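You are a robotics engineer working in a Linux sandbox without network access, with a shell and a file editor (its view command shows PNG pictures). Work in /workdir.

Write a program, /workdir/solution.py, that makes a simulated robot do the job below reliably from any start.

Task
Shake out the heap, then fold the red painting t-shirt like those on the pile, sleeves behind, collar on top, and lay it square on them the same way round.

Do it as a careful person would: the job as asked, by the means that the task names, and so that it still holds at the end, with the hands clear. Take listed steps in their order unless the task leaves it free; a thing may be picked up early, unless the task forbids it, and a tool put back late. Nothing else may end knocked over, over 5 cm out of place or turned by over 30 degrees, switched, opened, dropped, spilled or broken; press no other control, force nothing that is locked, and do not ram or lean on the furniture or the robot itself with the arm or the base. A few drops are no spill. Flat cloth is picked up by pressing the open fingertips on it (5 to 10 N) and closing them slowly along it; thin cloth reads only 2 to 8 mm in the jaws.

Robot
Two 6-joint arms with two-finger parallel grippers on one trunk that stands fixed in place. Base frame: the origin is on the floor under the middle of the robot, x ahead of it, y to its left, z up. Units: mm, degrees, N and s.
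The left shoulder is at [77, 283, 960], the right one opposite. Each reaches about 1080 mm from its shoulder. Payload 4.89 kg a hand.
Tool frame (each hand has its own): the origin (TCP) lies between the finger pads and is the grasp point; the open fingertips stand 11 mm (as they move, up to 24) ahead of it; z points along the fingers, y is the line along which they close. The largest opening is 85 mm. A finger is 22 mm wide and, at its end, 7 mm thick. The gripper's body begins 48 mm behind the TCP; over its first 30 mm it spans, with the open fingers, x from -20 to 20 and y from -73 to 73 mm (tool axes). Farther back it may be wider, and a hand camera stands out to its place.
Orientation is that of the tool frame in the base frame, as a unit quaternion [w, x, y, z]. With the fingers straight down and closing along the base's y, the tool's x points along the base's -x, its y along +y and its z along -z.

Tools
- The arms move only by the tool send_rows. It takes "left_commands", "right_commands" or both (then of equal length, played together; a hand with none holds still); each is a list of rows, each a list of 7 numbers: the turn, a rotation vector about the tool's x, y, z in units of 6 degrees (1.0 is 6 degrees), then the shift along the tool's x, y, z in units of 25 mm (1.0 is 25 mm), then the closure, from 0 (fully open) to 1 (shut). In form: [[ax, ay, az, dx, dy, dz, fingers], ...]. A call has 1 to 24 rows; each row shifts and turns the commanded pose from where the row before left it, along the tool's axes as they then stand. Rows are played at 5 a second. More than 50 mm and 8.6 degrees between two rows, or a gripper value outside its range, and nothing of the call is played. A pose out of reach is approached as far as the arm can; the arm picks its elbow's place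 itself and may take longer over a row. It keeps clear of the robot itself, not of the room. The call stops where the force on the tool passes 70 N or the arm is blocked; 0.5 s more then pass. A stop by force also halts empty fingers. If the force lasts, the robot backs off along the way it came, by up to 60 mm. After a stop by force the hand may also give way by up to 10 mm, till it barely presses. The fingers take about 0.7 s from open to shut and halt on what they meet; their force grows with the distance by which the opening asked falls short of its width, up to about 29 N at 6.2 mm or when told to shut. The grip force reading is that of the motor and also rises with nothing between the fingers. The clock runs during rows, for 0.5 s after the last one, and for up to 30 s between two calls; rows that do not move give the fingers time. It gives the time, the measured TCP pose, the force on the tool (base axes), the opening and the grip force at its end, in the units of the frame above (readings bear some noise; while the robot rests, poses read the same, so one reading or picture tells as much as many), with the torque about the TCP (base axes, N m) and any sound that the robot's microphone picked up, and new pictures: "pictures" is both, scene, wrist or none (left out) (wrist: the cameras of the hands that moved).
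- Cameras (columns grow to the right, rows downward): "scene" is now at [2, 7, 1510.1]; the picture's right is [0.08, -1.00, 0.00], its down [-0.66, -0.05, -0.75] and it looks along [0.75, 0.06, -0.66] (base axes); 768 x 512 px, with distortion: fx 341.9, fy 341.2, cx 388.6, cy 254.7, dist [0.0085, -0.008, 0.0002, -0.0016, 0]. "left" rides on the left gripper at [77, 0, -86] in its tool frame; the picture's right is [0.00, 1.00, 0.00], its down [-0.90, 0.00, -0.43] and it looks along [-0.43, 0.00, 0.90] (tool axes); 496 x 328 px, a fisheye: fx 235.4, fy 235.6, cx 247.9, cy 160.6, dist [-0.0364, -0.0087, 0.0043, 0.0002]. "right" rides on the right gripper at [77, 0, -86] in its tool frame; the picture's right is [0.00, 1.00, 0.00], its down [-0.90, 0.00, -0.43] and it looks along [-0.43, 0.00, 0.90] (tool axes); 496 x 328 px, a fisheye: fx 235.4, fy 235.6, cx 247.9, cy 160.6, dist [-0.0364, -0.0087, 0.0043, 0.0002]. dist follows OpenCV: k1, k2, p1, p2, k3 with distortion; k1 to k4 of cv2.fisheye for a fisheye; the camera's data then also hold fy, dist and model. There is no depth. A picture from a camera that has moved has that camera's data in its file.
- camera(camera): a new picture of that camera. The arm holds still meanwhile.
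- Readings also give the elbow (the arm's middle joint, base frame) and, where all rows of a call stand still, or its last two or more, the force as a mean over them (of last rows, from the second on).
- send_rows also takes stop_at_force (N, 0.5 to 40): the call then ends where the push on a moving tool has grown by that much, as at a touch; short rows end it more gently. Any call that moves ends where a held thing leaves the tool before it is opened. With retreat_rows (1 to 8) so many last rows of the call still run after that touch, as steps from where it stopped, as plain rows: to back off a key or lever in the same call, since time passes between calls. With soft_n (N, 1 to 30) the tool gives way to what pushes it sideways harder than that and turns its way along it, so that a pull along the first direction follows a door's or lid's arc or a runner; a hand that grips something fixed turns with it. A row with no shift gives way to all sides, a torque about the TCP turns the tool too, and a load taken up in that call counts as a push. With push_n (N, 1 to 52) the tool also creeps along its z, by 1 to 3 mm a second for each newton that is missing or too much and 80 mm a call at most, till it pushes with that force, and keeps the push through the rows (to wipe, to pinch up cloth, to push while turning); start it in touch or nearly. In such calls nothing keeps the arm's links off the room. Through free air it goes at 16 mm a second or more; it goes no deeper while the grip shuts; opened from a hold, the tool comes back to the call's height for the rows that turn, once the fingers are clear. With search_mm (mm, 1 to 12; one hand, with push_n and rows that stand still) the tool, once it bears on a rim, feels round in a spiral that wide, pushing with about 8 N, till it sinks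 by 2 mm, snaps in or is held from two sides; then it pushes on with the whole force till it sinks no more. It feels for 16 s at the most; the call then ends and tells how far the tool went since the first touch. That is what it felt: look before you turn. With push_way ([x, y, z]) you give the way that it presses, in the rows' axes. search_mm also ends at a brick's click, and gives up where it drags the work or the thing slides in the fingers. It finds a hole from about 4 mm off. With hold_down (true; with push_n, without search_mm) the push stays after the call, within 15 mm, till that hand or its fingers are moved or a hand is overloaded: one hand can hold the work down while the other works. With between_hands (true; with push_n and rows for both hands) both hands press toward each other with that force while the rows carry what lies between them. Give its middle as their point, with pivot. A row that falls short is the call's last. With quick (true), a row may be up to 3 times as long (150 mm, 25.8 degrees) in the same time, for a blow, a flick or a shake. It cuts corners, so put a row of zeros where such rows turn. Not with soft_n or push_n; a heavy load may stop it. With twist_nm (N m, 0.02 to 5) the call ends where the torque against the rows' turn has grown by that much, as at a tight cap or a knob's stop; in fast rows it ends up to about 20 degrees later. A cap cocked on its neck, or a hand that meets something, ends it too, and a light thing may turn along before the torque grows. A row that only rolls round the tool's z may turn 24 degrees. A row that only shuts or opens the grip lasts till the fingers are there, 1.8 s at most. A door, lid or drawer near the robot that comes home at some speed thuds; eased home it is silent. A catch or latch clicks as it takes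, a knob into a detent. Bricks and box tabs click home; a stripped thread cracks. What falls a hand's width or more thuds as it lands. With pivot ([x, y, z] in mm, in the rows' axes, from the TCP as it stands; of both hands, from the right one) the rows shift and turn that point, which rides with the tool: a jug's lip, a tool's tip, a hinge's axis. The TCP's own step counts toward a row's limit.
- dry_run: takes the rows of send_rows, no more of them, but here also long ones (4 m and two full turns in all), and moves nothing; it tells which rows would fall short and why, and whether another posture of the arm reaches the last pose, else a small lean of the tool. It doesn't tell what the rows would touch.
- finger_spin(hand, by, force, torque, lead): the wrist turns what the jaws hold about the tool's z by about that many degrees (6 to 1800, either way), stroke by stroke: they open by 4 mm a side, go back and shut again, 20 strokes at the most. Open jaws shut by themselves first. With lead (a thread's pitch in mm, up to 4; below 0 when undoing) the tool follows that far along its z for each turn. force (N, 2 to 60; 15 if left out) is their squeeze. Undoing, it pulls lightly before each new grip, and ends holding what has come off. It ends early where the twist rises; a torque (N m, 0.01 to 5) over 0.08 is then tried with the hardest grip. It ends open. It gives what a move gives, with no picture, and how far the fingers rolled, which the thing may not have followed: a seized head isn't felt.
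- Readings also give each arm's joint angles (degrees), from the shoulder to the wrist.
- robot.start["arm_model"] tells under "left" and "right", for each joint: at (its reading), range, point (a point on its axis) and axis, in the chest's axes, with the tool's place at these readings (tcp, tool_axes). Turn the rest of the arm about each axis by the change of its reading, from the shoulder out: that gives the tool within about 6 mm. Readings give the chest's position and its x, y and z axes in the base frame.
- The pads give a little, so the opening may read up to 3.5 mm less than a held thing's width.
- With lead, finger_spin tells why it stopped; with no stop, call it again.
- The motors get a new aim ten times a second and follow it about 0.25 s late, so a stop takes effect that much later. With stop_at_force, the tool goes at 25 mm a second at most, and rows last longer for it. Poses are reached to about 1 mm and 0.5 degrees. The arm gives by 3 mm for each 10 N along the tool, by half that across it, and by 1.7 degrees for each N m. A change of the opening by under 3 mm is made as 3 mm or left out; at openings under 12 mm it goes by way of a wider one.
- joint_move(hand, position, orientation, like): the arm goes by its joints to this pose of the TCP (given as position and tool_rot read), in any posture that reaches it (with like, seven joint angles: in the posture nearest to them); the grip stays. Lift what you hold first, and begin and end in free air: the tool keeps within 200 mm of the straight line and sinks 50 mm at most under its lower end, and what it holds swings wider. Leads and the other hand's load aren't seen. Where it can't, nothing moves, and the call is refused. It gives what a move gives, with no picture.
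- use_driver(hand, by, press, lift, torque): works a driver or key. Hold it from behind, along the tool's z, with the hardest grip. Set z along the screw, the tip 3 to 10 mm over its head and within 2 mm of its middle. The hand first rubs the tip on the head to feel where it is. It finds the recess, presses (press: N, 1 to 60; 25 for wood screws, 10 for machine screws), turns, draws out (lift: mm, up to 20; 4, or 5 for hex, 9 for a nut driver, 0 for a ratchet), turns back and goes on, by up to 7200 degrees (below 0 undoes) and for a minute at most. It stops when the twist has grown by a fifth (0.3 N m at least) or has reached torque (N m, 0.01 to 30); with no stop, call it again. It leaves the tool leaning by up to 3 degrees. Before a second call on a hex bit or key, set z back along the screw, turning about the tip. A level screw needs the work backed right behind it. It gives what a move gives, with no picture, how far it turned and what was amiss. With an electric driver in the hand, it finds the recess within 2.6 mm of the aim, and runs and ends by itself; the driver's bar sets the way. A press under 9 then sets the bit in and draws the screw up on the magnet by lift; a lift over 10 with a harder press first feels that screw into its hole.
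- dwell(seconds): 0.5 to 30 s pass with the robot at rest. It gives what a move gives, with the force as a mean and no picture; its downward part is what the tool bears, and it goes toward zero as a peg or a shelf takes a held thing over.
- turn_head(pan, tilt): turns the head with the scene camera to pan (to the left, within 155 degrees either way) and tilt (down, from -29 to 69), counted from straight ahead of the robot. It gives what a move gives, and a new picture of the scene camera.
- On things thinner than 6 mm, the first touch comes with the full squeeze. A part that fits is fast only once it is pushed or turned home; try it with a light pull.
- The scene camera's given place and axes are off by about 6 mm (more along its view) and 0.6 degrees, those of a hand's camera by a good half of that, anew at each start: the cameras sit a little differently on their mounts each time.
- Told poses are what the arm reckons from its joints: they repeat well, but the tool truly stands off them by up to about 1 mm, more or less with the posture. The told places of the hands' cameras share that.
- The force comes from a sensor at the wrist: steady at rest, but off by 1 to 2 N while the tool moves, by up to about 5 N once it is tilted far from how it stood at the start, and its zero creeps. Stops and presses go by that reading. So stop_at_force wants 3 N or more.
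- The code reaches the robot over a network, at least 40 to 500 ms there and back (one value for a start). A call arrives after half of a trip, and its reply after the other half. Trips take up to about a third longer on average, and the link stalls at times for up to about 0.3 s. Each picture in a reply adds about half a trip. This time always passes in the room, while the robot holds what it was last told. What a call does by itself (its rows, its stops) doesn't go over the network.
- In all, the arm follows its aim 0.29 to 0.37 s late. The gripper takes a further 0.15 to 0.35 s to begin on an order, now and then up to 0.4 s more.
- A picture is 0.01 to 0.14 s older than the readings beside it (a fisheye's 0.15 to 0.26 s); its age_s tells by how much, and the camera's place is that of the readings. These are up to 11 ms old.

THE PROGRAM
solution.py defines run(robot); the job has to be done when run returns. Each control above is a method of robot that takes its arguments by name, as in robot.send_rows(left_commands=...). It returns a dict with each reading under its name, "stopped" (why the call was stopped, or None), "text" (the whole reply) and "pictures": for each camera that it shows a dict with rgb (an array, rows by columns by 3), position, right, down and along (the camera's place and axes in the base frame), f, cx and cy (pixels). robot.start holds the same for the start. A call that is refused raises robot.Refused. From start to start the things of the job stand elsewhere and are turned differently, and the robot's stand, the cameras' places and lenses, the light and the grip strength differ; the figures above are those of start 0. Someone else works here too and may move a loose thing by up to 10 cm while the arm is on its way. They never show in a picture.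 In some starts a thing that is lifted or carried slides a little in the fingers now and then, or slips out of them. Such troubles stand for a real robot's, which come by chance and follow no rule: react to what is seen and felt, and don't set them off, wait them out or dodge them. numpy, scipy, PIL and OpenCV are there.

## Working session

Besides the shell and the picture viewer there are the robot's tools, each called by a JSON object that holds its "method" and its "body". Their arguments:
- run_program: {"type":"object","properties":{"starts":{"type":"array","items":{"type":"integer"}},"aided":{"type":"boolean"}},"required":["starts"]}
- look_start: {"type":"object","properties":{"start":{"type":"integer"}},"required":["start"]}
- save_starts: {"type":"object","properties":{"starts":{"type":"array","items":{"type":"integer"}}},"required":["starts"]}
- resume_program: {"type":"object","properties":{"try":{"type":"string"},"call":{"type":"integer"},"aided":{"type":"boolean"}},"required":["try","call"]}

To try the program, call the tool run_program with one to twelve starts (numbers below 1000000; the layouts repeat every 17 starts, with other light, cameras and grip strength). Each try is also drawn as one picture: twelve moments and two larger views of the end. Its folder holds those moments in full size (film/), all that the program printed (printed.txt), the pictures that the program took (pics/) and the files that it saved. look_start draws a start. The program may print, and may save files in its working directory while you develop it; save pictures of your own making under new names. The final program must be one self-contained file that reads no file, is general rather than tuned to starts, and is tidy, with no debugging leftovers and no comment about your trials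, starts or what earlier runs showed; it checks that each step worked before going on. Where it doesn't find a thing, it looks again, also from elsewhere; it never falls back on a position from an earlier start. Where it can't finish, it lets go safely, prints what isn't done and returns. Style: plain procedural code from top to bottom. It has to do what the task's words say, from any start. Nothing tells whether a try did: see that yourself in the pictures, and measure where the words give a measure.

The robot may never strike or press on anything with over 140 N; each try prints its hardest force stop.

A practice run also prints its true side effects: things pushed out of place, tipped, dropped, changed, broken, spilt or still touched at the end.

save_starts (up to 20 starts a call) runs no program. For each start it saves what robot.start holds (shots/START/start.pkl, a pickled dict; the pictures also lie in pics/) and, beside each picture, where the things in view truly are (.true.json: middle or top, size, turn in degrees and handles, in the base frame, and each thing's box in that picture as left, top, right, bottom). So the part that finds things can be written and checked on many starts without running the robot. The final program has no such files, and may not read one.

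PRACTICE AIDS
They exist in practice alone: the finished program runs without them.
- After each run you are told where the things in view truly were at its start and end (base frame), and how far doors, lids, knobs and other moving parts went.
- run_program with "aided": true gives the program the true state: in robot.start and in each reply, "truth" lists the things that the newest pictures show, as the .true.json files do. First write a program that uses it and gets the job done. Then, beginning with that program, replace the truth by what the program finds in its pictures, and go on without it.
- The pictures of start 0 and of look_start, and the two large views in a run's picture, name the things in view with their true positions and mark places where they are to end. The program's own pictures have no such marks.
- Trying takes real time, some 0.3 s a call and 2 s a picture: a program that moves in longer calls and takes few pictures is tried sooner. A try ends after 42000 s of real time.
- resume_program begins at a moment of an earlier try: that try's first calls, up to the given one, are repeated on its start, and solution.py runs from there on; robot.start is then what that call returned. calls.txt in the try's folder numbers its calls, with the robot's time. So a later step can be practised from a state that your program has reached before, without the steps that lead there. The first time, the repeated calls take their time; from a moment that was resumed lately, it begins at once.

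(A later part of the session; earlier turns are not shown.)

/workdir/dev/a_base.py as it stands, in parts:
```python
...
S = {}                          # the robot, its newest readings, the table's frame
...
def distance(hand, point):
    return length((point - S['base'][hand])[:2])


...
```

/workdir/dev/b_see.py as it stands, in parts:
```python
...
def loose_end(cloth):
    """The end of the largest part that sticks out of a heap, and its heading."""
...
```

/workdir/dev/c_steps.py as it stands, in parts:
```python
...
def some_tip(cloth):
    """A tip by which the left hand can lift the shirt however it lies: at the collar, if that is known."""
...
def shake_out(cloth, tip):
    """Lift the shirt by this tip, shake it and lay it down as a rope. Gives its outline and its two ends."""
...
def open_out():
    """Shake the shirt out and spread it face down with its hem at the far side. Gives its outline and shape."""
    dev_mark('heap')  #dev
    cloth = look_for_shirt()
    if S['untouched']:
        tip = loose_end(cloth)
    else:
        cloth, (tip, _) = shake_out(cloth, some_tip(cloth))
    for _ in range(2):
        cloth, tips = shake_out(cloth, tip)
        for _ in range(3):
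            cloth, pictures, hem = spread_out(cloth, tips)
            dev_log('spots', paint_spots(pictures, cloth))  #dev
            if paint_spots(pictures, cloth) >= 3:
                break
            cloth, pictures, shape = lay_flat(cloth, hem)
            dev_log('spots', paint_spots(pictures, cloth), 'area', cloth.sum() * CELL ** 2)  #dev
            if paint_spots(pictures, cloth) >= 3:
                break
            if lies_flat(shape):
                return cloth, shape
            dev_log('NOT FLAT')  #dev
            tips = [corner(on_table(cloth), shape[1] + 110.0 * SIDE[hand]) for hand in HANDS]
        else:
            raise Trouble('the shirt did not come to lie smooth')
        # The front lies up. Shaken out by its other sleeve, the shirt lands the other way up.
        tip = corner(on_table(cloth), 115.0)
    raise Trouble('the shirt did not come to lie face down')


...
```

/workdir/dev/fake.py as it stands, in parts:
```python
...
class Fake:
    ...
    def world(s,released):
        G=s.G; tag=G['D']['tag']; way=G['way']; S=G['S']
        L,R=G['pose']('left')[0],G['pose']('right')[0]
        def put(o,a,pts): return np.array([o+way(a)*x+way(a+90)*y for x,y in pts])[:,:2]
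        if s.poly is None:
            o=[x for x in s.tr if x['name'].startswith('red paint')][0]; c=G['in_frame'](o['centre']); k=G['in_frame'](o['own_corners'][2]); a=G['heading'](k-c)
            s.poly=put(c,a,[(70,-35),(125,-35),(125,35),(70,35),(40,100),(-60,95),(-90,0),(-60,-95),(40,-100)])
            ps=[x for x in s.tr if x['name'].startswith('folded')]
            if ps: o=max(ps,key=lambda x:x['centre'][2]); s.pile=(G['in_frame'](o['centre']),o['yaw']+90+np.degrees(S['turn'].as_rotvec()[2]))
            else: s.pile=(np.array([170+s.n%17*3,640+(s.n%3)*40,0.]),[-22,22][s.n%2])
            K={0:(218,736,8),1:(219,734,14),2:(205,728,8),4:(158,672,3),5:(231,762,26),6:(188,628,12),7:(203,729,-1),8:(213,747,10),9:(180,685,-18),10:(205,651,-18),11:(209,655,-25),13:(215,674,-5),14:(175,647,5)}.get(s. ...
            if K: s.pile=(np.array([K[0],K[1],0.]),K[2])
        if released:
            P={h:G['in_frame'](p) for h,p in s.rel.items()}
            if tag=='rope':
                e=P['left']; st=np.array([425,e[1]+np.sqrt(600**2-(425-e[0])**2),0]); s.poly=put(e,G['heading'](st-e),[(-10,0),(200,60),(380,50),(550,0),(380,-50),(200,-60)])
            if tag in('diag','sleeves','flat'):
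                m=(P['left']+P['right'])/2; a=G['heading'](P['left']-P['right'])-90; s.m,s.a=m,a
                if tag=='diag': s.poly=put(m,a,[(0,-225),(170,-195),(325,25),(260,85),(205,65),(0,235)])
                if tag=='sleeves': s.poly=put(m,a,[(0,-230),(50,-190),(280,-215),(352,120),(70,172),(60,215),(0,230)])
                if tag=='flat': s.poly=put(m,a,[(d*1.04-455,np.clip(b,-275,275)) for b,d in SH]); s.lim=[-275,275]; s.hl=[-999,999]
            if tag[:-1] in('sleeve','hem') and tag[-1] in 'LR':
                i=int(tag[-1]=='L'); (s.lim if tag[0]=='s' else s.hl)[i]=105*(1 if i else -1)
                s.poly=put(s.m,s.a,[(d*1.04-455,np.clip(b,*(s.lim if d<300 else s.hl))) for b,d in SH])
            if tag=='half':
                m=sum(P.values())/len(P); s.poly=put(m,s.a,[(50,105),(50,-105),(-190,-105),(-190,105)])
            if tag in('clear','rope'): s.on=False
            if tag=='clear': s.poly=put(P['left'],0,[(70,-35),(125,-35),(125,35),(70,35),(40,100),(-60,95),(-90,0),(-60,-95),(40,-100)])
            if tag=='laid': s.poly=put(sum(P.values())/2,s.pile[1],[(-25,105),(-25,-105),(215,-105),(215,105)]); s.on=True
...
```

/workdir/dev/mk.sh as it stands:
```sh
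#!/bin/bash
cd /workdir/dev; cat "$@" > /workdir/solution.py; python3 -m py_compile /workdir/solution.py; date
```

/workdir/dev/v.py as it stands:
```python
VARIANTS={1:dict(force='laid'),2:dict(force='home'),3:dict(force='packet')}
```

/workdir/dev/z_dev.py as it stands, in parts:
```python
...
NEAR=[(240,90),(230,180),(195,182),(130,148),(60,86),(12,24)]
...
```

```bash
cd /workdir/dev; python3 - <<'E'
s=open('fake.py').read()
s=s.replace("        if s.poly is None:\n","        if S['wall']>5000: return\n        if s.poly is None:\n")
open('fake.py','w').write(s)
s=open('c_steps.py').read()
s=s.replace("""    if S['untouched']:
        tip = loose_end(cloth)
    else:
        cloth, (tip, _) = shake_out(cloth, some_tip(cloth))
""","""    tip = loose_end(cloth)
    if not S['untouched'] or distance('left', tip[0]) > 1040.0:
        cloth, (tip, _) = shake_out(cloth, some_tip(cloth))
""")
open('c_steps.py','w').write(s)
E
./mk.sh a_base.py b_see.py c_steps.py z_dev.py v.py; (python3 -u fake.py 0 1 2 3 4 5 6 7 > /tmp/fa.txt 2>&1 &  python3 -u fake.py 8 9 10 11 12 13 14 15 16 > /tmp/fb.txt 2>&1; wait); cat /tmp/fa.txt /tmp/fb.txt | cut -c1-520
```

```text
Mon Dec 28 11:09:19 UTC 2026
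0 final off 5 -1 turn 0 size 246 x 216 fill 1.00 green 0
final off 5 -1 turn 0 size 247 x 216 fill 1.00 green 0
The red t-shirt lies folded on the pile.
    t 167.5 calls 76 arms 86 ('half', 57, 2, [5, 6], [[109.0, 423.0, 30.0], [49.0, 256.0, 30.0]]) near 35.0 bad 0 []
place ((124.15228798275949), ([ 50., 350.,   0.]), -20.0)|fetch: along -247 across 421 turn 28|fetch: shift 0 goal (([145.89394835, 314.26220203,   0.        ]), -20|fetch: along -170 across 10 turn 0|return: off [ 69. 413.   0.] turn 28|return: off [-1. 10.  0.] turn 0|
1 final off 4 -1 turn -0 size 247 x 216 fill 1.00 green 0
Attempt 1 stopped: forced at laid.
dev deadline in flat
    t 266.4 calls 119 arms 94 ('half', 57, 2, [8, 8], [[203.0, 353.0, 30.0], [180.0, 178.0, 30.0]]) near 70.0 bad 0 []
place ((130.22469115749055), ([160., 270.,   0.]), -8.0)|fetch: along -279 across 470 turn 22|fetch: shift 0 goal (([262.55816644, 253.20025004,   0.        ]), -7.|fetch: along -170 across 10 turn 0|TROUBLE fin forced at laid|return: off [-44. 472.   0.] turn 22|return: off [-3.  9.  0.] turn 0|place ((130.05760048204215), ([160., 270.,   0.]), -8.0)|
2 final off 5 -4 turn -0 size 247 x 216 fill 1.00 green 0
final off 5 -4 turn -0 size 247 x 216 fill 1.00 green 0
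Attempt 1 stopped: forced at home.
dev deadline in flat
    t 269.5 calls 120 arms 36 ('draw', 71, 0, [9, 8], [[391.0, 306.0, 57.0], [367.0, 137.0, 57.0]]) near 35.0 bad 0 []
place ((108.84142876571403), ([ 90., 270.,   0.]), -8.0)|fetch: along -226 across 473 turn 16|fetch: shift 0 goal (([192.25148827, 252.34037316,   0.        ]), -8.|fetch: along -170 across 10 turn 0|return: off [ 11. 466.   0.] turn 16|return: off [-1. 10.  0.] turn 0|TROUBLE fin forced at home|place ((111.45539686605288), ([ 90., 270.,   0.]), -8.0)|
3 Attempt 1 stopped: forced at packet.
dev deadline in flat
    t 226.7 calls 100 arms 37 ('half', 60, 0, [9, 8], [[180.0, 345.0, 94.0], [160.0, 174.0, 94.0]]) near 35.0 bad 0 []
place ((155.7069043127797), ([110., 270.,   0.]), -8.0)|TROUBLE half forced at packet|place ((155.7069043127797), ([110., 270.,   0.]), -8.0)|
4 final off 4 -0 turn 0 size 246 x 218 fill 0.99 green 0
final off 4 -0 turn 0 size 248 x 216 fill 1.00 green 0
The red t-shirt lies folded on the pile.
    t 166.9 calls 76 arms 93 ('half', 57, 2, [8, 8], [[172.0, 347.0, 30.0], [172.0, 173.0, 30.0]]) near 110.0 bad 0 []
place ((91.06878181828877), ([140., 260.,   0.]), 0.0)|fetch: along -256 across 413 turn 3|fetch: shift 0 goal (([244.19757876, 259.        ,   0.        ]), 0.0|fetch: along -170 across 11 turn 0|return: off [-86. 402.   0.] turn 3|return: off [-0.  8.  0.] turn 0|
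5 final off 5 -1 turn -0 size 247 x 217 fill 1.00 green 0
final off 5 -1 turn -0 size 247 x 216 fill 1.00 green 0
The red t-shirt lies folded on the pile.
    t 169.5 calls 79 arms 92 ('half', 57, 2, [8, 8], [[216.0, 355.0, 30.0], [205.0, 181.0, 30.0]]) near 80.0 bad 0 []
place ((84.94298016098996), ([180., 270.,   0.]), -4.0)|fetch: along -261 across 494 turn 30|fetch: shift 0 goal (([286.98190219, 262.94510898,   0.        ]), -4.|fetch: along -170 across 10 turn 0|return: off [-57. 490.   0.] turn 30|return: off [-4.  8.  0.] turn 0|
6 final off 6 0 turn 0 size 248 x 216 fill 1.00 green 0
final off 6 0 turn 0 size 247 x 217 fill 1.00 green 0
The red t-shirt lies folded on the pile.
    t 169.9 calls 77 arms 11 ('sleeves', 29, 8, [6, 6], [[435.0, 315.0, 126.0], [400.0, 75.0, 136.0]]) near 130.0 bad 0 []
place ((408.4167206170764), ([ 30., 230.,   0.]), -4.0)|fetch: along -144 across 408 turn 16|fetch: shift 0 goal (([132.69376763, 223.15282611,   0.        ]), -4.|fetch: along -170 across 9 turn 0|return: off [ 55. 396.   0.] turn 16|return: off [2. 9. 0.] turn 0|
7 final off 6 -0 turn -0 size 246 x 217 fill 1.00 green 0
final off 6 -0 turn -0 size 247 x 216 fill 1.00 green 0
The red t-shirt lies folded on the pile.
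    t 168.7 calls 77 arms 94 ('half', 57, 2, [8, 8], [[173.0, 353.0, 30.0], [150.0, 178.0, 30.0]]) near 35.0 bad 0 []
place ((90.84750382077355), ([130., 270.,   0.]), -8.0)|fetch: along -261 across 468 turn 7|fetch: shift 0 goal (([229.49581896, 252.92582367,   0.        ]), -7.|fetch: along -170 across 10 turn 0|return: off [-28. 466.   0.] turn 7|return: off [0. 9. 0.] turn 0|
8 final off 4 -0 turn -0 size 247 x 216 fill 1.00 green 0
final off 4 -0 turn -0 size 247 x 216 fill 1.00 green 0
The red t-shirt lies folded on the pile.
    t 170.5 calls 78 arms 93 ('half', 57, 2, [8, 8], [[236.0, 340.0, 30.0], [246.0, 165.0, 30.0]]) near 165.0 bad 0 []
place ((185.09537982037037), ([210., 250.,   0.]), 4.0)|fetch: along -236 across 498 turn 6|fetch: shift 0 goal (([313.77257295, 255.09667394,   0.        ]), 4.0|fetch: along -170 across 10 turn 0|return: off [-100.  482.    0.] turn 6|return: off [-2. 10.  0.] turn 0|
9 final off 8 2 turn 0 size 246 x 216 fill 1.00 green 0
final off 8 2 turn 0 size 246 x 216 fill 1.00 green 0
The red t-shirt lies folded on the pile.
    t 171.7 calls 79 arms 36 ('draw', 68, 0, [8, 9], [[464.0, 379.0, 57.0], [461.0, 209.0, 57.0]]) near 120.0 bad 0 []
place ((120.58979722737419), ([170., 290.,   0.]), 0.0)|fetch: along -260 across 392 turn -18|fetch: shift 0 goal (([229.92909806, 293.        ,   0.        ]), 0.0|fetch: along -210 across 10 turn 0|return: off [-50. 382.   0.] turn -18|return: off [-37.  16.   0.] turn 0|return: off [-8.  5.  0.] turn 0|
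10 final off 5 0 turn -0 size 247 x 216 fill 1.00 green 0
final off 5 0 turn -0 size 247 x 216 fill 1.00 green 0
The red t-shirt lies folded on the pile.
    t 166.7 calls 76 arms 94 ('half', 57, 2, [8, 8], [[63.0, 343.0, 30.0], [40.0, 168.0, 30.0]]) near 35.0 bad 0 []
place ((182.02483663566088), ([ 20., 260.,   0.]), -8.0)|fetch: along -146 across 413 turn -10|fetch: shift 0 goal (([122.13708888, 245.14274592,   0.        ]), -8.|fetch: along -170 across 9 turn 0|return: off [ 82. 396.   0.] turn -10|return: off [ 3. 10.  0.] turn 0|
11 final off 5 -1 turn 0 size 247 x 215 fill 1.00 green 0
final off 5 -1 turn 0 size 247 x 216 fill 1.00 green 0
The red t-shirt lies folded on the pile.
    t 173.9 calls 77 arms 38 ('half', 58, 2, [9, 8], [[107.0, 366.0, 30.0], [72.0, 197.0, 30.0]]) near 35.0 bad 0 []
place ((377.27118755772733), ([ 60., 290.,   0.]), -12.0)|fetch: along -205 across 392 turn -13|fetch: shift 0 goal (([161.41213481, 263.84259748,   0.        ]), -12|fetch: along -170 across 9 turn 0|return: off [ 45. 382.   0.] turn -13|return: off [-4. 11.  0.] turn 0|
12 final off 3 1 turn -0 size 246 x 214 fill 1.00 green 0
final off 3 1 turn -0 size 246 x 215 fill 1.00 green 0
The red t-shirt lies folded on the pile.
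    t 180.5 calls 81 arms 93 ('half', 57, 2, [8, 8], [[220.0, 337.0, 30.0], [222.0, 163.0, 30.0]]) near 120.0 bad 0 []
place ((182.6346716165437), ([190., 250.,   0.]), 0.0)|fetch: along -256 across 392 turn -22|fetch: shift 0 goal (([233.0059426, 248.       ,   0.       ]), 2.8421|fetch: along -229 across 9 turn 0|return: off [-27. 383.   0.] turn -22|return: off [-28.  14.   0.] turn 0|return: off [-7.  4.  0.] turn 0|
13 final off 4 -4 turn -0 size 247 x 216 fill 1.00 green 0
final off 4 -4 turn -0 size 247 x 216 fill 1.00 green 0
The red t-shirt lies folded on the pile.
    t 173.3 calls 76 arms 20 ('flat', 33, 3, [1, 6], [[25.0, 512.0, 472.0], [-119.0, 240.0, 472.0]]) near 35.0 bad 0 []
place ((1288.3187400113063), ([ 20., 340.,   0.]), -28.0)|fetch: along -256 across 395 turn 23|fetch: shift 0 goal (([105.60467618, 285.36628743,   0.        ]), -27|fetch: along -170 across 9 turn 0|return: off [105. 380.   0.] turn 23|return: off [ 0. 10.  0.] turn 0|
14 final off 4 -1 turn 0 size 247 x 216 fill 1.00 green 0
final off 4 -1 turn 0 size 247 x 217 fill 1.00 green 0
The red t-shirt lies folded on the pile.
    t 165.5 calls 76 arms 94 ('half', 57, 2, [8, 8], [[173.0, 353.0, 30.0], [150.0, 178.0, 30.0]]) near 100.0 bad 0 []
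place ((96.77483672098073), ([130., 270.,   0.]), -8.0)|fetch: along -285 across 381 turn 13|fetch: shift 0 goal (([236.84253363, 254.00160636,   0.        ]), -7.|fetch: along -170 across 10 turn 0|return: off [-63. 383.   0.] turn 13|return: off [-1.  8.  0.] turn 0|
15 final off 6 -0 turn -0 size 247 x 216 fill 1.00 green 0
final off 6 -0 turn -0 size 247 x 217 fill 1.00 green 0
The red t-shirt lies folded on the pile.
    t 168.1 calls 77 arms 94 ('half', 57, 2, [8, 8], [[203.0, 353.0, 30.0], [180.0, 178.0, 30.0]]) near 35.0 bad 0 []
place ((124.16864717406924), ([160., 270.,   0.]), -8.0)|fetch: along -266 across 375 turn 30|fetch: shift 0 goal (([257.28724377, 255.38753532,   0.        ]), -8.|fetch: along -169 across 10 turn 0|return: off [-44. 375.   0.] turn 30|return: off [-4.  9.  0.] turn 0|
16 final off 4 1 turn 0 size 247 x 217 fill 1.00 green 0
final off 4 1 turn 0 size 247 x 216 fill 1.00 green 0
The red t-shirt lies folded on the pile.
    t 187.9 calls 84 arms 96 ('half', 57, 2, [8, 8], [[229.0, 370.0, 30.0], [192.0, 196.0, 30.0]]) near 150.0 bad 0 []
place ((201.71128460579018), ([180., 290.,   0.]), -12.0)|fetch: along -319 across 389 turn -10|fetch: shift 60 goal (([272.50516803, 270.19154003,   0.        ]), -1|fetch: along -253 across 378 turn -10|fetch: shift 0 goal (([282.28441269, 268.10195302,   0.        ]), -12|fetch: along -169 across 10 turn 0|return: off [-67. 403.   0.] turn -10|return: off [-107.   43.    0.] turn 0|return: off [-8.  3.  0.] turn 0|
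```

```bash
cd /workdir/dev; cat > v.py <<'E'
VARIANTS={
85:dict(),
86:dict(draw_path=NEAR,draw_stroke=42.,arch=110.),
87:dict(draw_stroke=42.,arch=110.,force='laid'),
89:dict(dip=0,draw_stroke=42.,arch=90.),
90:dict(dip=200.,draw_path=NEAR,force='home'),
91:dict(rise=110,arch=110.),
93:dict(dip=0,draw_path=NEAR,draw_stroke=42.,force='packet'),
94:dict(dip=280.,draw_stroke=42.),
96:dict(draw_path=NEAR,arch=110.),
97:dict(dip=0,arch=110.),
98:dict(draw_stroke=42.,arch=110.),
101:dict(dip=200.,rise=45,draw_stroke=42.,arch=90.)}
for _v in VARIANTS.values(): _v['lenient']=True
E
./mk.sh a_base.py b_see.py c_steps.py z_dev.py v.py; python3 -u fake.py 101 98 | cut -c1-300; for f in a_base b_see c_steps z_dev v; do cp $f.py ${f}_013.py; done
```

```text
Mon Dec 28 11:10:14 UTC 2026
101 final off 4 -1 turn 0 size 247 x 217 fill 1.00 green 0
final off 4 -1 turn 0 size 248 x 217 fill 1.00 green 0
The red t-shirt lies folded on the pile.
    t 171.1 calls 77 arms 39 ('half', 57, 2, [9, 8], [[237.0, 419.0, 30.0], [179.0, 256.0, 30.0]]) near 150.0 bad 0 []
place ((195.69730968256607), ([180., 350.,   0.]), -20.0)|fetch: along -366 across 364 turn 42|fetch: shift 0 goal (([278.56409765, 311.19060835,   0.        ]), -19|fetch: along -170 across 9 turn 0|return: off [-64. 400.   0.] turn 42|return: off [-4.  9.  0.] turn 0|
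98 final off 4 -4 turn -0 size 247 x 216 fill 1.00 green 0
final off 4 -4 turn -0 size 247 x 216 fill 1.00 green 0
The red t-shirt lies folded on the pile.
    t 174.1 calls 77 arms 20 ('flat', 33, 3, [1, 6], [[25.0, 512.0, 472.0], [-119.0, 240.0, 472.0]]) near 35.0 bad 0 []
place ((1288.3187400113063), ([ 20., 340.,   0.]), -28.0)|fetch: along -256 across 395 turn 23|fetch: shift 0 goal (([105.60467618, 285.36628743,   0.        ]), -27|fetch: along -170 across 9 turn 0|return: off [105. 380.   0.] turn 23|return: off [ 0. 10.  0.] turn 0|
```

{"method": "run_program", "body": {"starts": [85,86,87,89,90,91,93,94,96,97,98,101], "aided": true}}

```text
start 85: the simulator could not run this start; take another

start 86: the simulator could not run this start; take another

start 87: the program ran to its end; ended at 310 s after 118 calls; force stops 0; side effects: ts shirt is still touched; picture: runs/013_start87/film.png
truly, at the start (base frame, mm): red painting t-shirt middle [631.0, -91.0, 775.0], its own corners (two of the hem, then the upper outer ends) [[568.0, -75.0, 741.0], [637.0, -67.0, 741.0], [709.0, -163.0, 741.0], [627.0, -137.0, 741.0]], the middle of its top edge [630.0, -118.0, 816.0], 17% lying open
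truly, at the end (base frame, mm): red painting t-shirt middle [910.0, 120.0, 1128.0], its own corners (two of the hem, then the upper outer ends) [[941.0, 86.0, 925.0], [883.0, 155.0, 861.0], [947.0, 47.0, 1043.0], [894.0, 94.0, 1262.0]], the middle of its top edge [909.0, 82.0, 1298.0], 9% lying open
final off -19 2 turn 1 size 261 x 216 fill 0.95 green 0
Not as it should be: the shirt does not lie square on the pile.
Attempt 1 stopped: forced at laid.
dev deadline in heap

start 89: the program ran to its end; ended at 270 s after 90 calls; force stops 0; side effects: none; picture: runs/013_start89/film.png
truly, at the start (base frame, mm): red painting t-shirt middle [557.0, 77.0, 775.0], its own corners (two of the hem, then the upper outer ends) [[492.0, 71.0, 741.0], [555.0, 101.0, 741.0], [655.0, 34.0, 741.0], [568.0, 32.0, 741.0]], the middle of its top edge [566.0, 51.0, 816.0], 17% lying open
truly, at the end (base frame, mm): red painting t-shirt middle [387.0, 595.0, 794.0], its own corners (two of the hem, then the upper outer ends) [[466.0, 636.0, 792.0], [456.0, 531.0, 784.0], [484.0, 501.0, 803.0], [407.0, 657.0, 796.0]], the middle of its top edge [516.0, 637.0, 783.0], 31% lying open; folded painting t-shirt middle [412.0, 597.0, 771.0], turned -85.0 degrees; folded painting t-shirt middle [424.0, 600.0, 750.0], turned -87.0 degrees
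Not as it should be: the folded shirt is not square, or something sticks out of it.
final off -7 -4 turn 3 size 250 x 236 fill 0.90 green 60
final off -7 -4 turn 3 size 251 x 229 fill 0.91 green 116
The red t-shirt lies folded on the pile.

start 90: the program ran to its end; ended at 276 s after 103 calls; force stops 0; side effects: none; picture: runs/013_start90/film.png
truly, at the start (base frame, mm): red painting t-shirt middle [626.0, -24.0, 775.0], its own corners (two of the hem, then the upper outer ends) [[574.0, -63.0, 741.0], [612.0, -4.0, 741.0], [731.0, -8.0, 741.0], [660.0, -55.0, 741.0]], the middle of its top edge [647.0, -41.0, 816.0], 17% lying open
truly, at the end (base frame, mm): red painting t-shirt middle [337.0, -70.0, 759.0], its own corners (two of the hem, then the upper outer ends) [[523.0, 33.0, 752.0], [276.0, -143.0, 762.0], [280.0, -134.0, 768.0], [385.0, 87.0, 765.0]], the middle of its top edge [337.0, -165.0, 751.0], 26% lying open; folded painting t-shirt middle [468.0, 556.0, 771.0], turned -61.0 degrees
Not as it should be: the folded shirt is not the size of those on the pile.
final off -4 1 turn 2 size 251 x 202 fill 0.97 green 0
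final off -4 1 turn 2 size 252 x 202 fill 0.97 green 0
Attempt 1 stopped: forced at home.
dev deadline in rope

start 91: the program ran to its end; ended at 275 s after 100 calls; force stops 0; side effects: ts shirt is still touched; picture: runs/013_start91/film.png
truly, at the start (base frame, mm): red painting t-shirt middle [572.0, -311.0, 775.0], its own corners (two of the hem, then the upper outer ends) [[523.0, -268.0, 741.0], [588.0, -292.0, 741.0], [611.0, -410.0, 741.0], [548.0, -350.0, 741.0]], the middle of its top edge [560.0, -335.0, 816.0], 17% lying open
truly, at the end (base frame, mm): red painting t-shirt middle [564.0, -171.0, 748.0], its own corners (two of the hem, then the upper outer ends) [[836.0, -190.0, 753.0], [617.0, -399.0, 742.0], [308.0, -249.0, 753.0], [622.0, 78.0, 753.0]], the middle of its top edge [567.0, -184.0, 761.0], 63% lying open; folded painting t-shirt middle [747.0, 155.0, 771.0], turned -122.0 degrees; folded painting t-shirt middle [764.0, 156.0, 750.0], turned -125.0 degrees
Attempt 1 stopped: the robot refused a move: the controller broke the call off; the robot may have moved.
dev deadline in sleeves

start 93: the program ran to its end; ended at 240 s after 84 calls; force stops 1, the hardest at 70 N; side effects: ts shirt is still touched; picture: runs/013_start93/film.png
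truly, at the start (base frame, mm): red painting t-shirt middle [625.0, 115.0, 775.0], its own corners (two of the hem, then the upper outer ends) [[580.0, 69.0, 741.0], [608.0, 132.0, 741.0], [727.0, 147.0, 741.0], [663.0, 89.0, 741.0]], the middle of its top edge [649.0, 101.0, 816.0], 17% lying open
truly, at the end (base frame, mm): red painting t-shirt middle [418.0, 192.0, 751.0], its own corners (two of the hem, then the upper outer ends) [[474.0, 437.0, 748.0], [362.0, 434.0, 762.0], [351.0, 203.0, 743.0], [593.0, 68.0, 748.0]], the middle of its top edge [370.0, -33.0, 750.0], 51% lying open; folded painting t-shirt middle [402.0, 710.0, 771.0], turned -84.0 degrees; folded painting t-shirt middle [414.0, 720.0, 750.0], turned -87.0 degrees
Attempt 1 stopped: the robot refused a move: the controller broke the call off; the robot may have moved.
Attempt 2 stopped: a move was stopped: stopped in row 4 (left hand): the force on the tool passed its limit at 70 N (the readings are from after the stop); the commanded pose is now the measured one.
dev deadline in diag

start 94: the program ran to its end; ended at 295 s after 100 calls; force stops 2, the hardest at 70 N; side effects: ts shirt is still touched; picture: runs/013_start94/film.png
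truly, at the start (base frame, mm): red painting t-shirt middle [638.0, -222.0, 775.0], its own corners (two of the hem, then the upper outer ends) [[575.0, -235.0, 741.0], [633.0, -198.0, 741.0], [740.0, -252.0, 741.0], [655.0, -264.0, 741.0]], the middle of its top edge [650.0, -246.0, 816.0], 17% lying open
truly, at the end (base frame, mm): red painting t-shirt middle [610.0, -148.0, 745.0], its own corners (two of the hem, then the upper outer ends) [[597.0, 138.0, 757.0], [860.0, 15.0, 753.0], [769.0, -362.0, 758.0], [342.0, -148.0, 745.0]], the middle of its top edge [494.0, -329.0, 742.0], 87% lying open; folded painting t-shirt middle [445.0, 281.0, 750.0], turned -111.0 degrees; folded painting t-shirt middle [435.0, 280.0, 771.0], turned -108.0 degrees
Attempt 1 stopped: a move was stopped: stopped in row 4 (right hand): the force on the tool passed its limit at 70 N (the readings are from after the stop); the commanded pose is now the measured one.
Attempt 2 stopped: the cloth is no longer where it was seen.
dev deadline in flat

start 96: the program ran to its end; ended at 269 s after 92 calls; force stops 0; side effects: none; picture: runs/013_start96/film.png
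truly, at the start (base frame, mm): red painting t-shirt middle [704.0, 278.0, 775.0], its own corners (two of the hem, then the upper outer ends) [[653.0, 238.0, 741.0], [689.0, 297.0, 741.0], [808.0, 296.0, 741.0], [738.0, 247.0, 741.0]], the middle of its top edge [725.0, 261.0, 816.0], 17% lying open
truly, at the end (base frame, mm): red painting t-shirt middle [530.0, 790.0, 794.0], its own corners (two of the hem, then the upper outer ends) [[599.0, 785.0, 797.0], [548.0, 722.0, 792.0], [596.0, 738.0, 796.0], [603.0, 865.0, 784.0]], the middle of its top edge [658.0, 729.0, 783.0], 33% lying open; folded painting t-shirt middle [554.0, 779.0, 771.0], turned -113.0 degrees; folded painting t-shirt middle [561.0, 777.0, 750.0], turned -115.0 degrees
final off -10 -2 turn -1 size 259 x 233 fill 0.95 green 0
final off -10 -2 turn -1 size 260 x 230 fill 0.96 green 0
The red t-shirt lies folded on the pile.

start 97: the program ran to its end; ended at 273 s after 97 calls; force stops 0; side effects: none; picture: runs/013_start97/film.png
truly, at the start (base frame, mm): red painting t-shirt middle [551.0, 63.0, 775.0], its own corners (two of the hem, then the upper outer ends) [[486.0, 65.0, 741.0], [552.0, 88.0, 741.0], [644.0, 10.0, 741.0], [558.0, 18.0, 741.0]], the middle of its top edge [557.0, 37.0, 816.0], 17% lying open; folded painting t-shirt middle [422.0, 562.0, 771.0], turned -89.0 degrees
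truly, at the end (base frame, mm): red painting t-shirt middle [385.0, 562.0, 795.0], its own corners (two of the hem, then the upper outer ends) [[449.0, 596.0, 796.0], [416.0, 530.0, 790.0], [428.0, 536.0, 788.0], [396.0, 625.0, 790.0]], the middle of its top edge [531.0, 560.0, 783.0], 30% lying open; folded painting t-shirt middle [413.0, 560.0, 771.0], turned -90.0 degrees; folded painting t-shirt middle [421.0, 559.0, 750.0], turned -92.0 degrees
final off -6 6 turn 4 size 253 x 215 fill 0.97 green 4
final off -6 6 turn 4 size 253 x 214 fill 0.97 green 0
The red t-shirt lies folded on the pile.

start 98: the simulator could not run this start; take another

start 101: the simulator could not run this start; take another
```

```bash
cd /workdir/runs; ls -d 013*; for s in 85 86 98 101; do echo == $s; ls 013_start$s 2>/dev/null | wc -l; tail -n 4 013_start$s/log.txt 2>/dev/null | cut -c1-220; done; nproc; uptime
```

```text
013_start101
013_start85
013_start86
013_start87
013_start89
013_start90
013_start91
013_start93
013_start94
013_start96
013_start97
013_start98
== 85
11
shift 8.0 6.0 0.09
#20 rope send3 real 1073 sim 41.6 l:[300, 385, 26] g50.0 f0.3 F[0, 0, 1] r:[38, 43, 31] g52.1 f3.8 F[-3, 0, 14]  
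#21 rope send1 real 1114 sim 42.4 l:[300, 385, 26] g50.4 f0.4 F[0, 1, 4] r:[38, 43, 31] g51.4 f2.7 F[-2, 0, 11]  
#22 rope send1 real 1152 sim 43.3 l:[300, 385, 25] g50.8 f0.4 F[-1, 0, 6] r:[38, 43, 31] g51.4 f2.9 F[-2, 0, 10]  
== 86
11
shift 12.0 16.0 0.231
#20 rope send3 real 1304 sim 47.2 l:[303, 386, 26] g50.4 f0.1 F[0, 0, 2] r:[27, 30, 28] g50.8 f1.7 F[-2, -1, 8]  
#21 rope send1 real 1357 sim 48.1 l:[304, 386, 25] g50.4 f0.2 F[0, 0, 4] r:[27, 30, 28] g50.8 f0.9 F[-2, -1, 8]  
#22 rope send1 real 1412 sim 49.0 l:[304, 386, 25] g50.4 f0.7 F[-1, 0, 7] r:[27, 30, 28] g50.8 f1.1 F[-1, -1, 8]  
== 98
11
shift 2.0 2.0 0.065
#19 rope send3 real 1166 sim 43.6 l:[291, 372, 26] g50.4 f0.3 F[1, -1, 0] r:[35, 41, 30] g51.2 f2.3 F[-2, 0, 8]  
#20 rope send1 real 1217 sim 44.5 l:[290, 372, 25] g50.4 f0.5 F[1, -1, 2] r:[35, 41, 30] g51.2 f2.3 F[-2, 0, 9]  
#21 rope send1 real 1269 sim 45.5 l:[291, 372, 25] g50.8 f0.3 F[0, -1, 5] r:[35, 41, 30] g51.2 f2.4 F[-2, 0, 9]  
== 101
11
shift -4.0 -14.0 0.008
shift 16.0 16.0 0.162
#19 rope send4 real 1237 sim 48.1 l:[287, 370, 26] g50.5 f0.5 F[0, 0, 2] r:[44, 45, 29] g51.3 f2.5 F[-2, -1, 11]  
#20 rope send1 real 1298 sim 49.2 l:[287, 370, 25] g50.5 f0.3 F[0, 0, 4] r:[44, 45, 29] g51.3 f2.5 F[-2, -1, 10]  
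2
 13:36:38 up 11:28,  0 users,  load average: 0.01, 0.04, 0.01
```

```bash
cd /workdir/runs; for s in 87 89 90 91 93 94 96 97; do echo == $s; grep -h "TROUBLE\|MISSED\|NOT FLAT\|STOP\|insist False\|^out\|^final\|^spots" 013_start$s/log.txt | grep -v "start send" | cut -c1-230; done
```

```text
== 87
spots 0
spots 0 area 171908.0
out [9. 3.] fill 0.97
final off -19 2 turn 1 size 261 x 216 fill 0.95 green 0
out [8. 8.] fill 0.97
insist False the shirt does not lie square on the pile
TROUBLE fin forced at laid
== 89
spots 0
spots 0 area 170668.0
out [17.  5.] fill 0.92
insist False the folded shirt is not square, or something sticks out of it
final off -7 -4 turn 3 size 250 x 236 fill 0.90 green 60
out [ 4. 10.] fill 0.92
final off -7 -4 turn 3 size 251 x 229 fill 0.91 green 116
out [ 5. 12.] fill 0.94
== 90
spots 0
spots 0 area 165536.0
insist False the folded shirt is not the size of those on the pile
out [3. 4.] fill 0.97
final off -4 1 turn 2 size 251 x 202 fill 0.97 green 0
out [7. 4.] fill 0.99
final off -4 1 turn 2 size 252 x 202 fill 0.97 green 0
out [6. 5.] fill 0.99
TROUBLE fin forced at home
== 91
TROUBLE rope the robot refused a move: the controller broke the call off; the robot may have moved
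spots 11
spots 0
== 93
TROUBLE rope the robot refused a move: the controller broke the call off; the robot may have moved
#53 diag send4 real 5284 sim 148.8 l:[179, 472, 26] g6.0 f6.0 F[1, 0, 2] r:[379, 154, 29] g5.2 f5.7 F[0, 1, 2] STOP stopped in row 4 (left hand): the force on the tool passed its limit at 70 N (the readings are from after the stop
TROUBLE diag a move was stopped: stopped in row 4 (left hand): the force on the tool passed its limit at 70 N (the readings are from after the stop); the commanded pose is now the measured one
spots 2
== 94
#24 rope send4 real 1693 sim 59.3 l:[323, 426, 29] g4.0 f10.3 F[0, 0, 1] r:[103, 29, 26] g2.6 f6.3 F[-5, 1, 40] STOP stopped in row 4 (right hand): the force on the tool passed its limit at 70 N (the readings are from after the st
TROUBLE rope a move was stopped: stopped in row 4 (right hand): the force on the tool passed its limit at 70 N (the readings are from after the stop); the commanded pose is now the measured one
TROUBLE rope the cloth is no longer where it was seen
spots 0
spots 0 area 180244.0
NOT FLAT
spots 0
spots 0 area 178880.0
NOT FLAT
== 96
spots 0
spots 0 area 173668.0
out [6. 3.] fill 0.98
final off -10 -2 turn -1 size 259 x 233 fill 0.95 green 0
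out [5. 4.] fill 0.96
final off -10 -2 turn -1 size 260 x 230 fill 0.96 green 0
out [3. 5.] fill 0.96
== 97
spots 0
spots 0 area 174460.0
out [9. 4.] fill 0.96
final off -6 6 turn 4 size 253 x 215 fill 0.97 green 4
out [5. 5.] fill 0.98
final off -6 6 turn 4 size 253 x 214 fill 0.97 green 0
out [5. 3.] fill 0.98
```

```bash
cd /workdir/runs; for s in 91 93 94 97; do echo == $s; grep "^#" 013_start$s/log.txt | sed -n 9,27p | cut -c1-150; done
```

```text
== 91
#9 heap send6 real 59 sim 16.4 l:[342, 122, 244] g85.1 f0.1 F[0, 0, 0] r:[529, -260, 270] g85.1 f0.2 F[0, 0, 0]  
#10 heap send5 real 67 sim 18.4 l:[445, 178, 132] g60.4 f0.1 F[0, 0, 0] r:[529, -260, 270] g85.1 f0.0 F[0, 0, 0]  
#11 heap send4 real 111 sim 20.1 l:[479, 158, 27] g60.4 f0.4 F[0, 0, 0] r:[529, -260, 270] g85.1 f0.1 F[0, 0, 0]  
#12 heap send1 real 169 sim 21.0 l:[480, 158, 25] g60.4 f0.2 F[0, 0, 2] r:[529, -260, 270] g85.1 f0.0 F[0, 0, 0]  
#13 heap send1 real 236 sim 21.9 l:[480, 158, 25] g60.4 f0.6 F[0, 0, 4] r:[529, -260, 270] g85.1 f0.0 F[0, 0, 0]  
#14 heap send4 real 460 sim 24.8 l:[480, 158, 30] g8.2 f25.7 F[1, -1, 6] r:[529, -260, 270] g85.1 f0.0 F[0, 0, 0]  
#15 heap send9 real 637 sim 28.2 l:[279, 261, 584] g7.9 f25.9 F[0, 0, -1] r:[529, -260, 270] g85.1 f0.1 F[0, -1, 0]  
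#16 heap send11 real 809 sim 32.0 l:[423, 523, 589] g7.9 f24.8 F[0, 0, 0] r:[529, -260, 270] g85.1 f0.0 F[-1, -1, 0]  
#17 rope send1 real 884 sim 33.7 l:[421, 520, 568] g7.9 f25.1 F[1, -1, -1] r:[529, -260, 270] g85.1 f0.1 F[0, 0, 0]  
#18 rope send14 real 1071 sim 37.5 l:[44, 58, 39] g7.9 f25.4 F[0, 0, 0] r:[529, -260, 270] g85.1 f0.1 F[0, 0, 0]  
#19 rope send13 real 1171 sim 41.6 l:[236, 430, 308] g85.1 f0.1 F[0, 0, 0] r:[235, 154, 309] g85.1 f0.1 F[-1, -1, 0]  
#20 rope send8 real 1181 sim 44.1 l:[286, 410, 136] g50.5 f0.0 F[0, 0, 0] r:[27, 47, 136] g50.5 f0.1 F[0, 0, 0]  
#21 rope send3 real 1258 sim 46.5 l:[289, 399, 26] g50.5 f1.1 F[0, 1, 2] r:[35, 55, 29] g50.5 f0.9 F[0, -1, 7]  
#22 rope send1 real 1317 sim 47.4 l:[289, 399, 25] g50.5 f0.7 F[0, 1, 5] r:[35, 55, 29] g50.5 f1.6 F[0, -1, 7]  
#23 clear send5 real 2072 sim 58.0 l:[289, 399, 199] g49.5 f0.0 F[0, 0, 0] r:[35, 56, 198] g50.5 f0.1 F[-1, -1, 0]  
#24 heap send8 real 2082 sim 60.3 l:[197, 183, 245] g85.1 f0.1 F[0, 0, 0] r:[529, -260, 271] g85.1 f0.0 F[0, 0, 0]  
#25 heap send8 real 2092 sim 62.9 l:[285, 393, 134] g60.4 f0.0 F[0, 0, 0] r:[530, -259, 270] g85.1 f0.0 F[0, 0, 0]  
#26 heap send3 real 2107 sim 64.4 l:[292, 399, 24] g60.4 f0.6 F[0, 0, 0] r:[530, -260, 270] g85.1 f0.0 F[0, 0, 0]  
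#27 heap send1 real 2136 sim 65.3 l:[292, 399, 23] g60.4 f0.2 F[0, 0, 3] r:[530, -260, 270] g85.1 f0.1 F[0, 0, 0]  
== 93
#9 heap send7 real 74 sim 18.0 l:[453, 96, 245] g85.3 f0.1 F[0, 1, 0] r:[283, -386, 270] g85.3 f0.0 F[0, 0, 0]  
#10 heap send6 real 83 sim 20.5 l:[514, 192, 134] g60.1 f0.1 F[0, 0, 1] r:[283, -386, 270] g85.3 f0.1 F[0, 0, -1]  
#11 heap send3 real 127 sim 22.2 l:[509, 187, 25] g60.1 f0.5 F[0, 1, 2] r:[283, -387, 270] g85.3 f0.0 F[0, 1, 0]  
#12 heap send1 real 206 sim 23.4 l:[509, 187, 24] g60.3 f0.4 F[-1, 0, 4] r:[283, -386, 270] g85.3 f0.1 F[0, 0, -1]  
#13 heap send1 real 288 sim 24.5 l:[509, 187, 24] g60.8 f1.7 F[-1, 0, 6] r:[283, -387, 270] g85.3 f0.0 F[0, 0, 0]  
#14 heap send4 real 556 sim 28.0 l:[510, 186, 29] g8.0 f20.5 F[1, -1, 8] r:[283, -387, 270] g85.3 f0.0 F[0, 0, 0]  
#15 heap send9 real 710 sim 30.7 l:[300, 260, 583] g8.0 f21.1 F[0, 0, -1] r:[283, -386, 270] g85.3 f0.0 F[0, 0, 0]  
#16 heap send11 real 865 sim 34.0 l:[425, 505, 587] g7.6 f20.2 F[0, 0, 0] r:[283, -386, 270] g85.3 f0.0 F[0, 0, -1]  
#17 rope send14 real 1075 sim 37.9 l:[46, 39, 38] g8.0 f20.6 F[1, 1, 1] r:[283, -386, 270] g85.3 f0.2 F[0, 0, 0]  
#18 rope send13 real 1193 sim 42.0 l:[238, 410, 307] g85.3 f0.0 F[0, 0, -1] r:[235, 134, 308] g85.3 f0.2 F[0, 0, 0]  
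#19 rope send8 real 1203 sim 44.8 l:[278, 367, 136] g50.4 f0.1 F[0, 0, 0] r:[29, 29, 136] g50.4 f0.0 F[0, 0, 0]  
#20 rope send3 real 1237 sim 46.6 l:[270, 357, 26] g50.4 f0.2 F[0, 0, 2] r:[35, 35, 29] g51.7 f2.5 F[-2, -1, 9]  
#21 rope send1 real 1288 sim 47.7 l:[269, 357, 26] g50.4 f0.3 F[0, 0, 4] r:[35, 35, 29] g51.7 f1.9 F[-2, 0, 9]  
#22 rope send1 real 1350 sim 48.8 l:[269, 357, 25] g50.8 f0.3 F[0, 0, 6] r:[35, 35, 29] g51.7 f2.3 F[-2, 0, 9]  
#23 clear send5 real 2185 sim 60.1 l:[270, 356, 199] g50.0 f0.1 F[0, 0, 0] r:[36, 37, 199] g50.0 f0.0 F[0, 0, -1]  
#24 heap send8 real 2194 sim 62.7 l:[200, 130, 246] g85.3 f0.0 F[0, 1, 0] r:[282, -387, 271] g84.8 f0.0 F[1, 1, 0]  
#25 heap send8 real 2203 sim 65.5 l:[277, 335, 134] g60.1 f0.1 F[-1, 0, 0] r:[283, -386, 270] g84.8 f0.0 F[0, 1, 0]  
#26 heap send3 real 2222 sim 67.3 l:[272, 352, 25] g60.1 f0.7 F[0, 0, 1] r:[283, -386, 270] g84.8 f0.0 F[0, 0, 0]  
#27 heap send1 real 2262 sim 68.4 l:[272, 352, 23] g60.3 f1.1 F[0, 0, 4] r:[283, -386, 270] g84.8 f0.1 F[0, 0, 0]  
== 94
#9 heap send6 real 75 sim 19.5 l:[364, 167, 244] g84.8 f0.0 F[1, -1, 0] r:[213, -230, 270] g85.1 f0.0 F[0, 0, 0]  stops so far: 1, the hardest at 70 N
#10 heap send5 real 85 sim 22.0 l:[480, 145, 134] g60.1 f0.1 F[1, 0, 0] r:[212, -230, 270] g85.1 f0.0 F[0, 0, 0]  stops so far: 1, the hardest at 70 N
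#11 heap send3 real 123 sim 24.1 l:[500, 142, 26] g60.1 f0.1 F[0, 0, 0] r:[212, -230, 270] g85.1 f0.0 F[0, 0, 0]  stops so far: 1, the hardest at 70 N
#12 heap send1 real 209 sim 25.3 l:[501, 142, 25] g60.1 f0.3 F[0, -1, 2] r:[212, -230, 270] g85.1 f0.1 F[0, 0, 0]  stops so far: 1, the hardest at 70 
#13 heap send1 real 304 sim 26.5 l:[501, 142, 25] g60.4 f0.5 F[0, 0, 5] r:[212, -230, 270] g85.1 f0.2 F[0, 0, 0]  stops so far: 1, the hardest at 70 N
#14 heap send4 real 550 sim 30.0 l:[501, 142, 30] g6.3 f23.4 F[1, -1, 6] r:[212, -230, 270] g85.1 f0.0 F[0, 0, 0]  stops so far: 1, the hardest at 70 
#15 heap send9 real 703 sim 32.8 l:[252, 262, 583] g5.9 f22.5 F[0, 0, -1] r:[212, -230, 270] g85.1 f0.1 F[0, 0, 0]  stops so far: 1, the hardest at 70
#16 heap send12 real 961 sim 38.6 l:[426, 568, 585] g5.9 f22.8 F[0, 0, -2] r:[212, -230, 270] g85.1 f0.0 F[0, 0, 0]  stops so far: 1, the hardest at 7
#17 rope send13 real 1181 sim 43.1 l:[143, 43, 38] g6.3 f23.5 F[1, 0, 0] r:[212, -229, 270] g85.1 f0.1 F[0, 0, 0]  stops so far: 1, the hardest at 70 
#18 rope send12 real 1282 sim 47.9 l:[288, 441, 308] g85.1 f0.0 F[1, 1, 0] r:[284, 168, 307] g85.1 f0.1 F[0, 0, 0]  stops so far: 1, the hardest at 70
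#19 rope send4 real 1290 sim 50.2 l:[322, 430, 137] g50.5 f0.0 F[0, 0, 0] r:[104, 30, 135] g50.5 f0.0 F[0, 0, 0]  stops so far: 1, the hardest at 70 N
#20 rope send3 real 1322 sim 52.4 l:[323, 427, 26] g50.5 f0.2 F[0, 0, 2] r:[102, 30, 26] g50.5 f0.0 F[0, 0, 0]  stops so far: 1, the hardest at 70 N
#21 rope send1 real 1375 sim 53.6 l:[323, 427, 25] g50.5 f0.6 F[0, 0, 4] r:[102, 30, 24] g50.5 f0.0 F[0, 0, 0]  stops so far: 1, the hardest at 70 N
#22 rope send1 real 1443 sim 54.8 l:[323, 427, 25] g50.5 f0.8 F[0, 0, 4] r:[102, 30, 23] g50.5 f0.6 F[0, -1, 3]  stops so far: 1, the hardest at 70 N
#23 rope send1 real 1512 sim 56.0 l:[323, 427, 25] g50.8 f1.3 F[0, 1, 6] r:[102, 30, 23] g50.5 f0.8 F[0, 0, 7]  stops so far: 1, the hardest at 70 N
#24 rope send4 real 1693 sim 59.3 l:[323, 426, 29] g4.0 f10.3 F[0, 0, 1] r:[103, 29, 26] g2.6 f6.3 F[-5, 1, 40] STOP stopped in row 4 (right hand): th
#25 clear send5 real 1857 sim 62.9 l:[323, 426, 200] g50.5 f0.1 F[0, 0, -1] r:[103, 29, 200] g50.5 f0.1 F[0, 0, -1]  stops so far: 2, the hardest at 7
#26 heap send4 real 1864 sim 64.8 l:[254, 183, 244] g85.1 f0.0 F[1, 0, 0] r:[213, -231, 269] g85.1 f0.3 F[0, 0, 0]  stops so far: 2, the hardest at 70
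#27 heap send4 real 1875 sim 67.9 l:[133, 39, 134] g60.4 f0.0 F[1, 0, 0] r:[212, -229, 271] g85.1 f0.2 F[0, 0, -1]  stops so far: 2, the hardest at 70
== 97
#9 heap send6 real 62 sim 17.5 l:[329, 92, 246] g85.2 f0.2 F[0, 0, 0] r:[233, -340, 270] g85.2 f0.1 F[0, 0, 0]  
#10 heap send4 real 72 sim 19.5 l:[393, 114, 135] g60.4 f0.0 F[0, 0, 0] r:[234, -338, 270] g85.2 f0.1 F[1, -1, 0]  
#11 heap send3 real 110 sim 21.4 l:[394, 118, 24] g60.4 f0.6 F[0, 0, 2] r:[234, -339, 270] g85.2 f0.1 F[0, -1, 0]  
#12 heap send1 real 183 sim 22.5 l:[394, 117, 23] g60.9 f1.6 F[0, 0, 6] r:[234, -338, 270] g85.2 f0.1 F[0, -1, 0]  
#13 heap send4 real 413 sim 25.2 l:[394, 116, 29] g8.0 f18.8 F[-2, -1, 9] r:[234, -339, 270] g85.2 f0.0 F[0, -1, 0]  
#14 heap send8 real 561 sim 27.8 l:[238, 260, 582] g7.7 f18.7 F[0, 0, -1] r:[234, -338, 270] g85.2 f0.1 F[0, -1, 0]  
#15 heap send11 real 715 sim 31.3 l:[425, 505, 587] g7.7 f18.6 F[0, 0, -1] r:[234, -338, 270] g85.2 f0.0 F[0, -1, 0]  
#16 rope send14 real 910 sim 35.3 l:[48, 38, 37] g7.7 f18.4 F[0, 0, 1] r:[234, -339, 270] g85.2 f0.1 F[0, 0, 0]  
#17 rope send13 real 1014 sim 40.4 l:[235, 409, 310] g85.2 f0.0 F[0, 0, 0] r:[235, 134, 309] g85.2 f0.0 F[1, -1, 0]  
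#18 rope send8 real 1024 sim 43.2 l:[311, 394, 135] g50.3 f0.0 F[-1, 0, 0] r:[39, 34, 136] g50.3 f0.1 F[0, 0, 0]  
#19 rope send3 real 1053 sim 45.1 l:[307, 399, 26] g50.3 f0.1 F[0, 0, 1] r:[39, 33, 27] g50.3 f0.6 F[1, 0, 4]  
#20 rope send1 real 1103 sim 46.2 l:[307, 399, 25] g50.3 f0.1 F[-1, 0, 3] r:[38, 33, 27] g50.3 f0.5 F[1, 0, 4]  
#21 rope send1 real 1148 sim 47.4 l:[307, 399, 25] g50.8 f0.5 F[-1, 0, 5] r:[38, 33, 27] g50.3 f0.1 F[1, 0, 4]  
#22 rope send4 real 1645 sim 54.9 l:[308, 398, 29] g5.6 f4.2 F[1, 0, 7] r:[39, 33, 30] g6.8 f18.9 F[0, 0, 5]  
#23 diag send9 real 1824 sim 57.8 l:[396, 459, 422] g5.3 f3.3 F[0, 0, -1] r:[397, 75, 421] g6.5 f18.4 F[-2, 0, 1]  
#24 diag send13 real 1999 sim 61.4 l:[110, 457, 34] g5.3 f3.3 F[0, 0, 1] r:[112, 74, 34] g6.5 f17.4 F[1, 0, 4]  
#25 diag send12 real 2131 sim 66.2 l:[311, 402, 308] g84.8 f0.0 F[-1, 0, 0] r:[311, 127, 306] g85.2 f0.1 F[-1, 0, -1]  
#26 diag send7 real 2140 sim 69.8 l:[424, 332, 136] g50.0 f0.1 F[0, 0, 0] r:[131, 55, 135] g50.3 f0.0 F[0, -1, 0]  
#27 diag send3 real 2169 sim 71.6 l:[420, 334, 26] g50.0 f0.3 F[0, 0, 1] r:[134, 69, 30] g52.0 f3.8 F[-2, -1, 13]  
```

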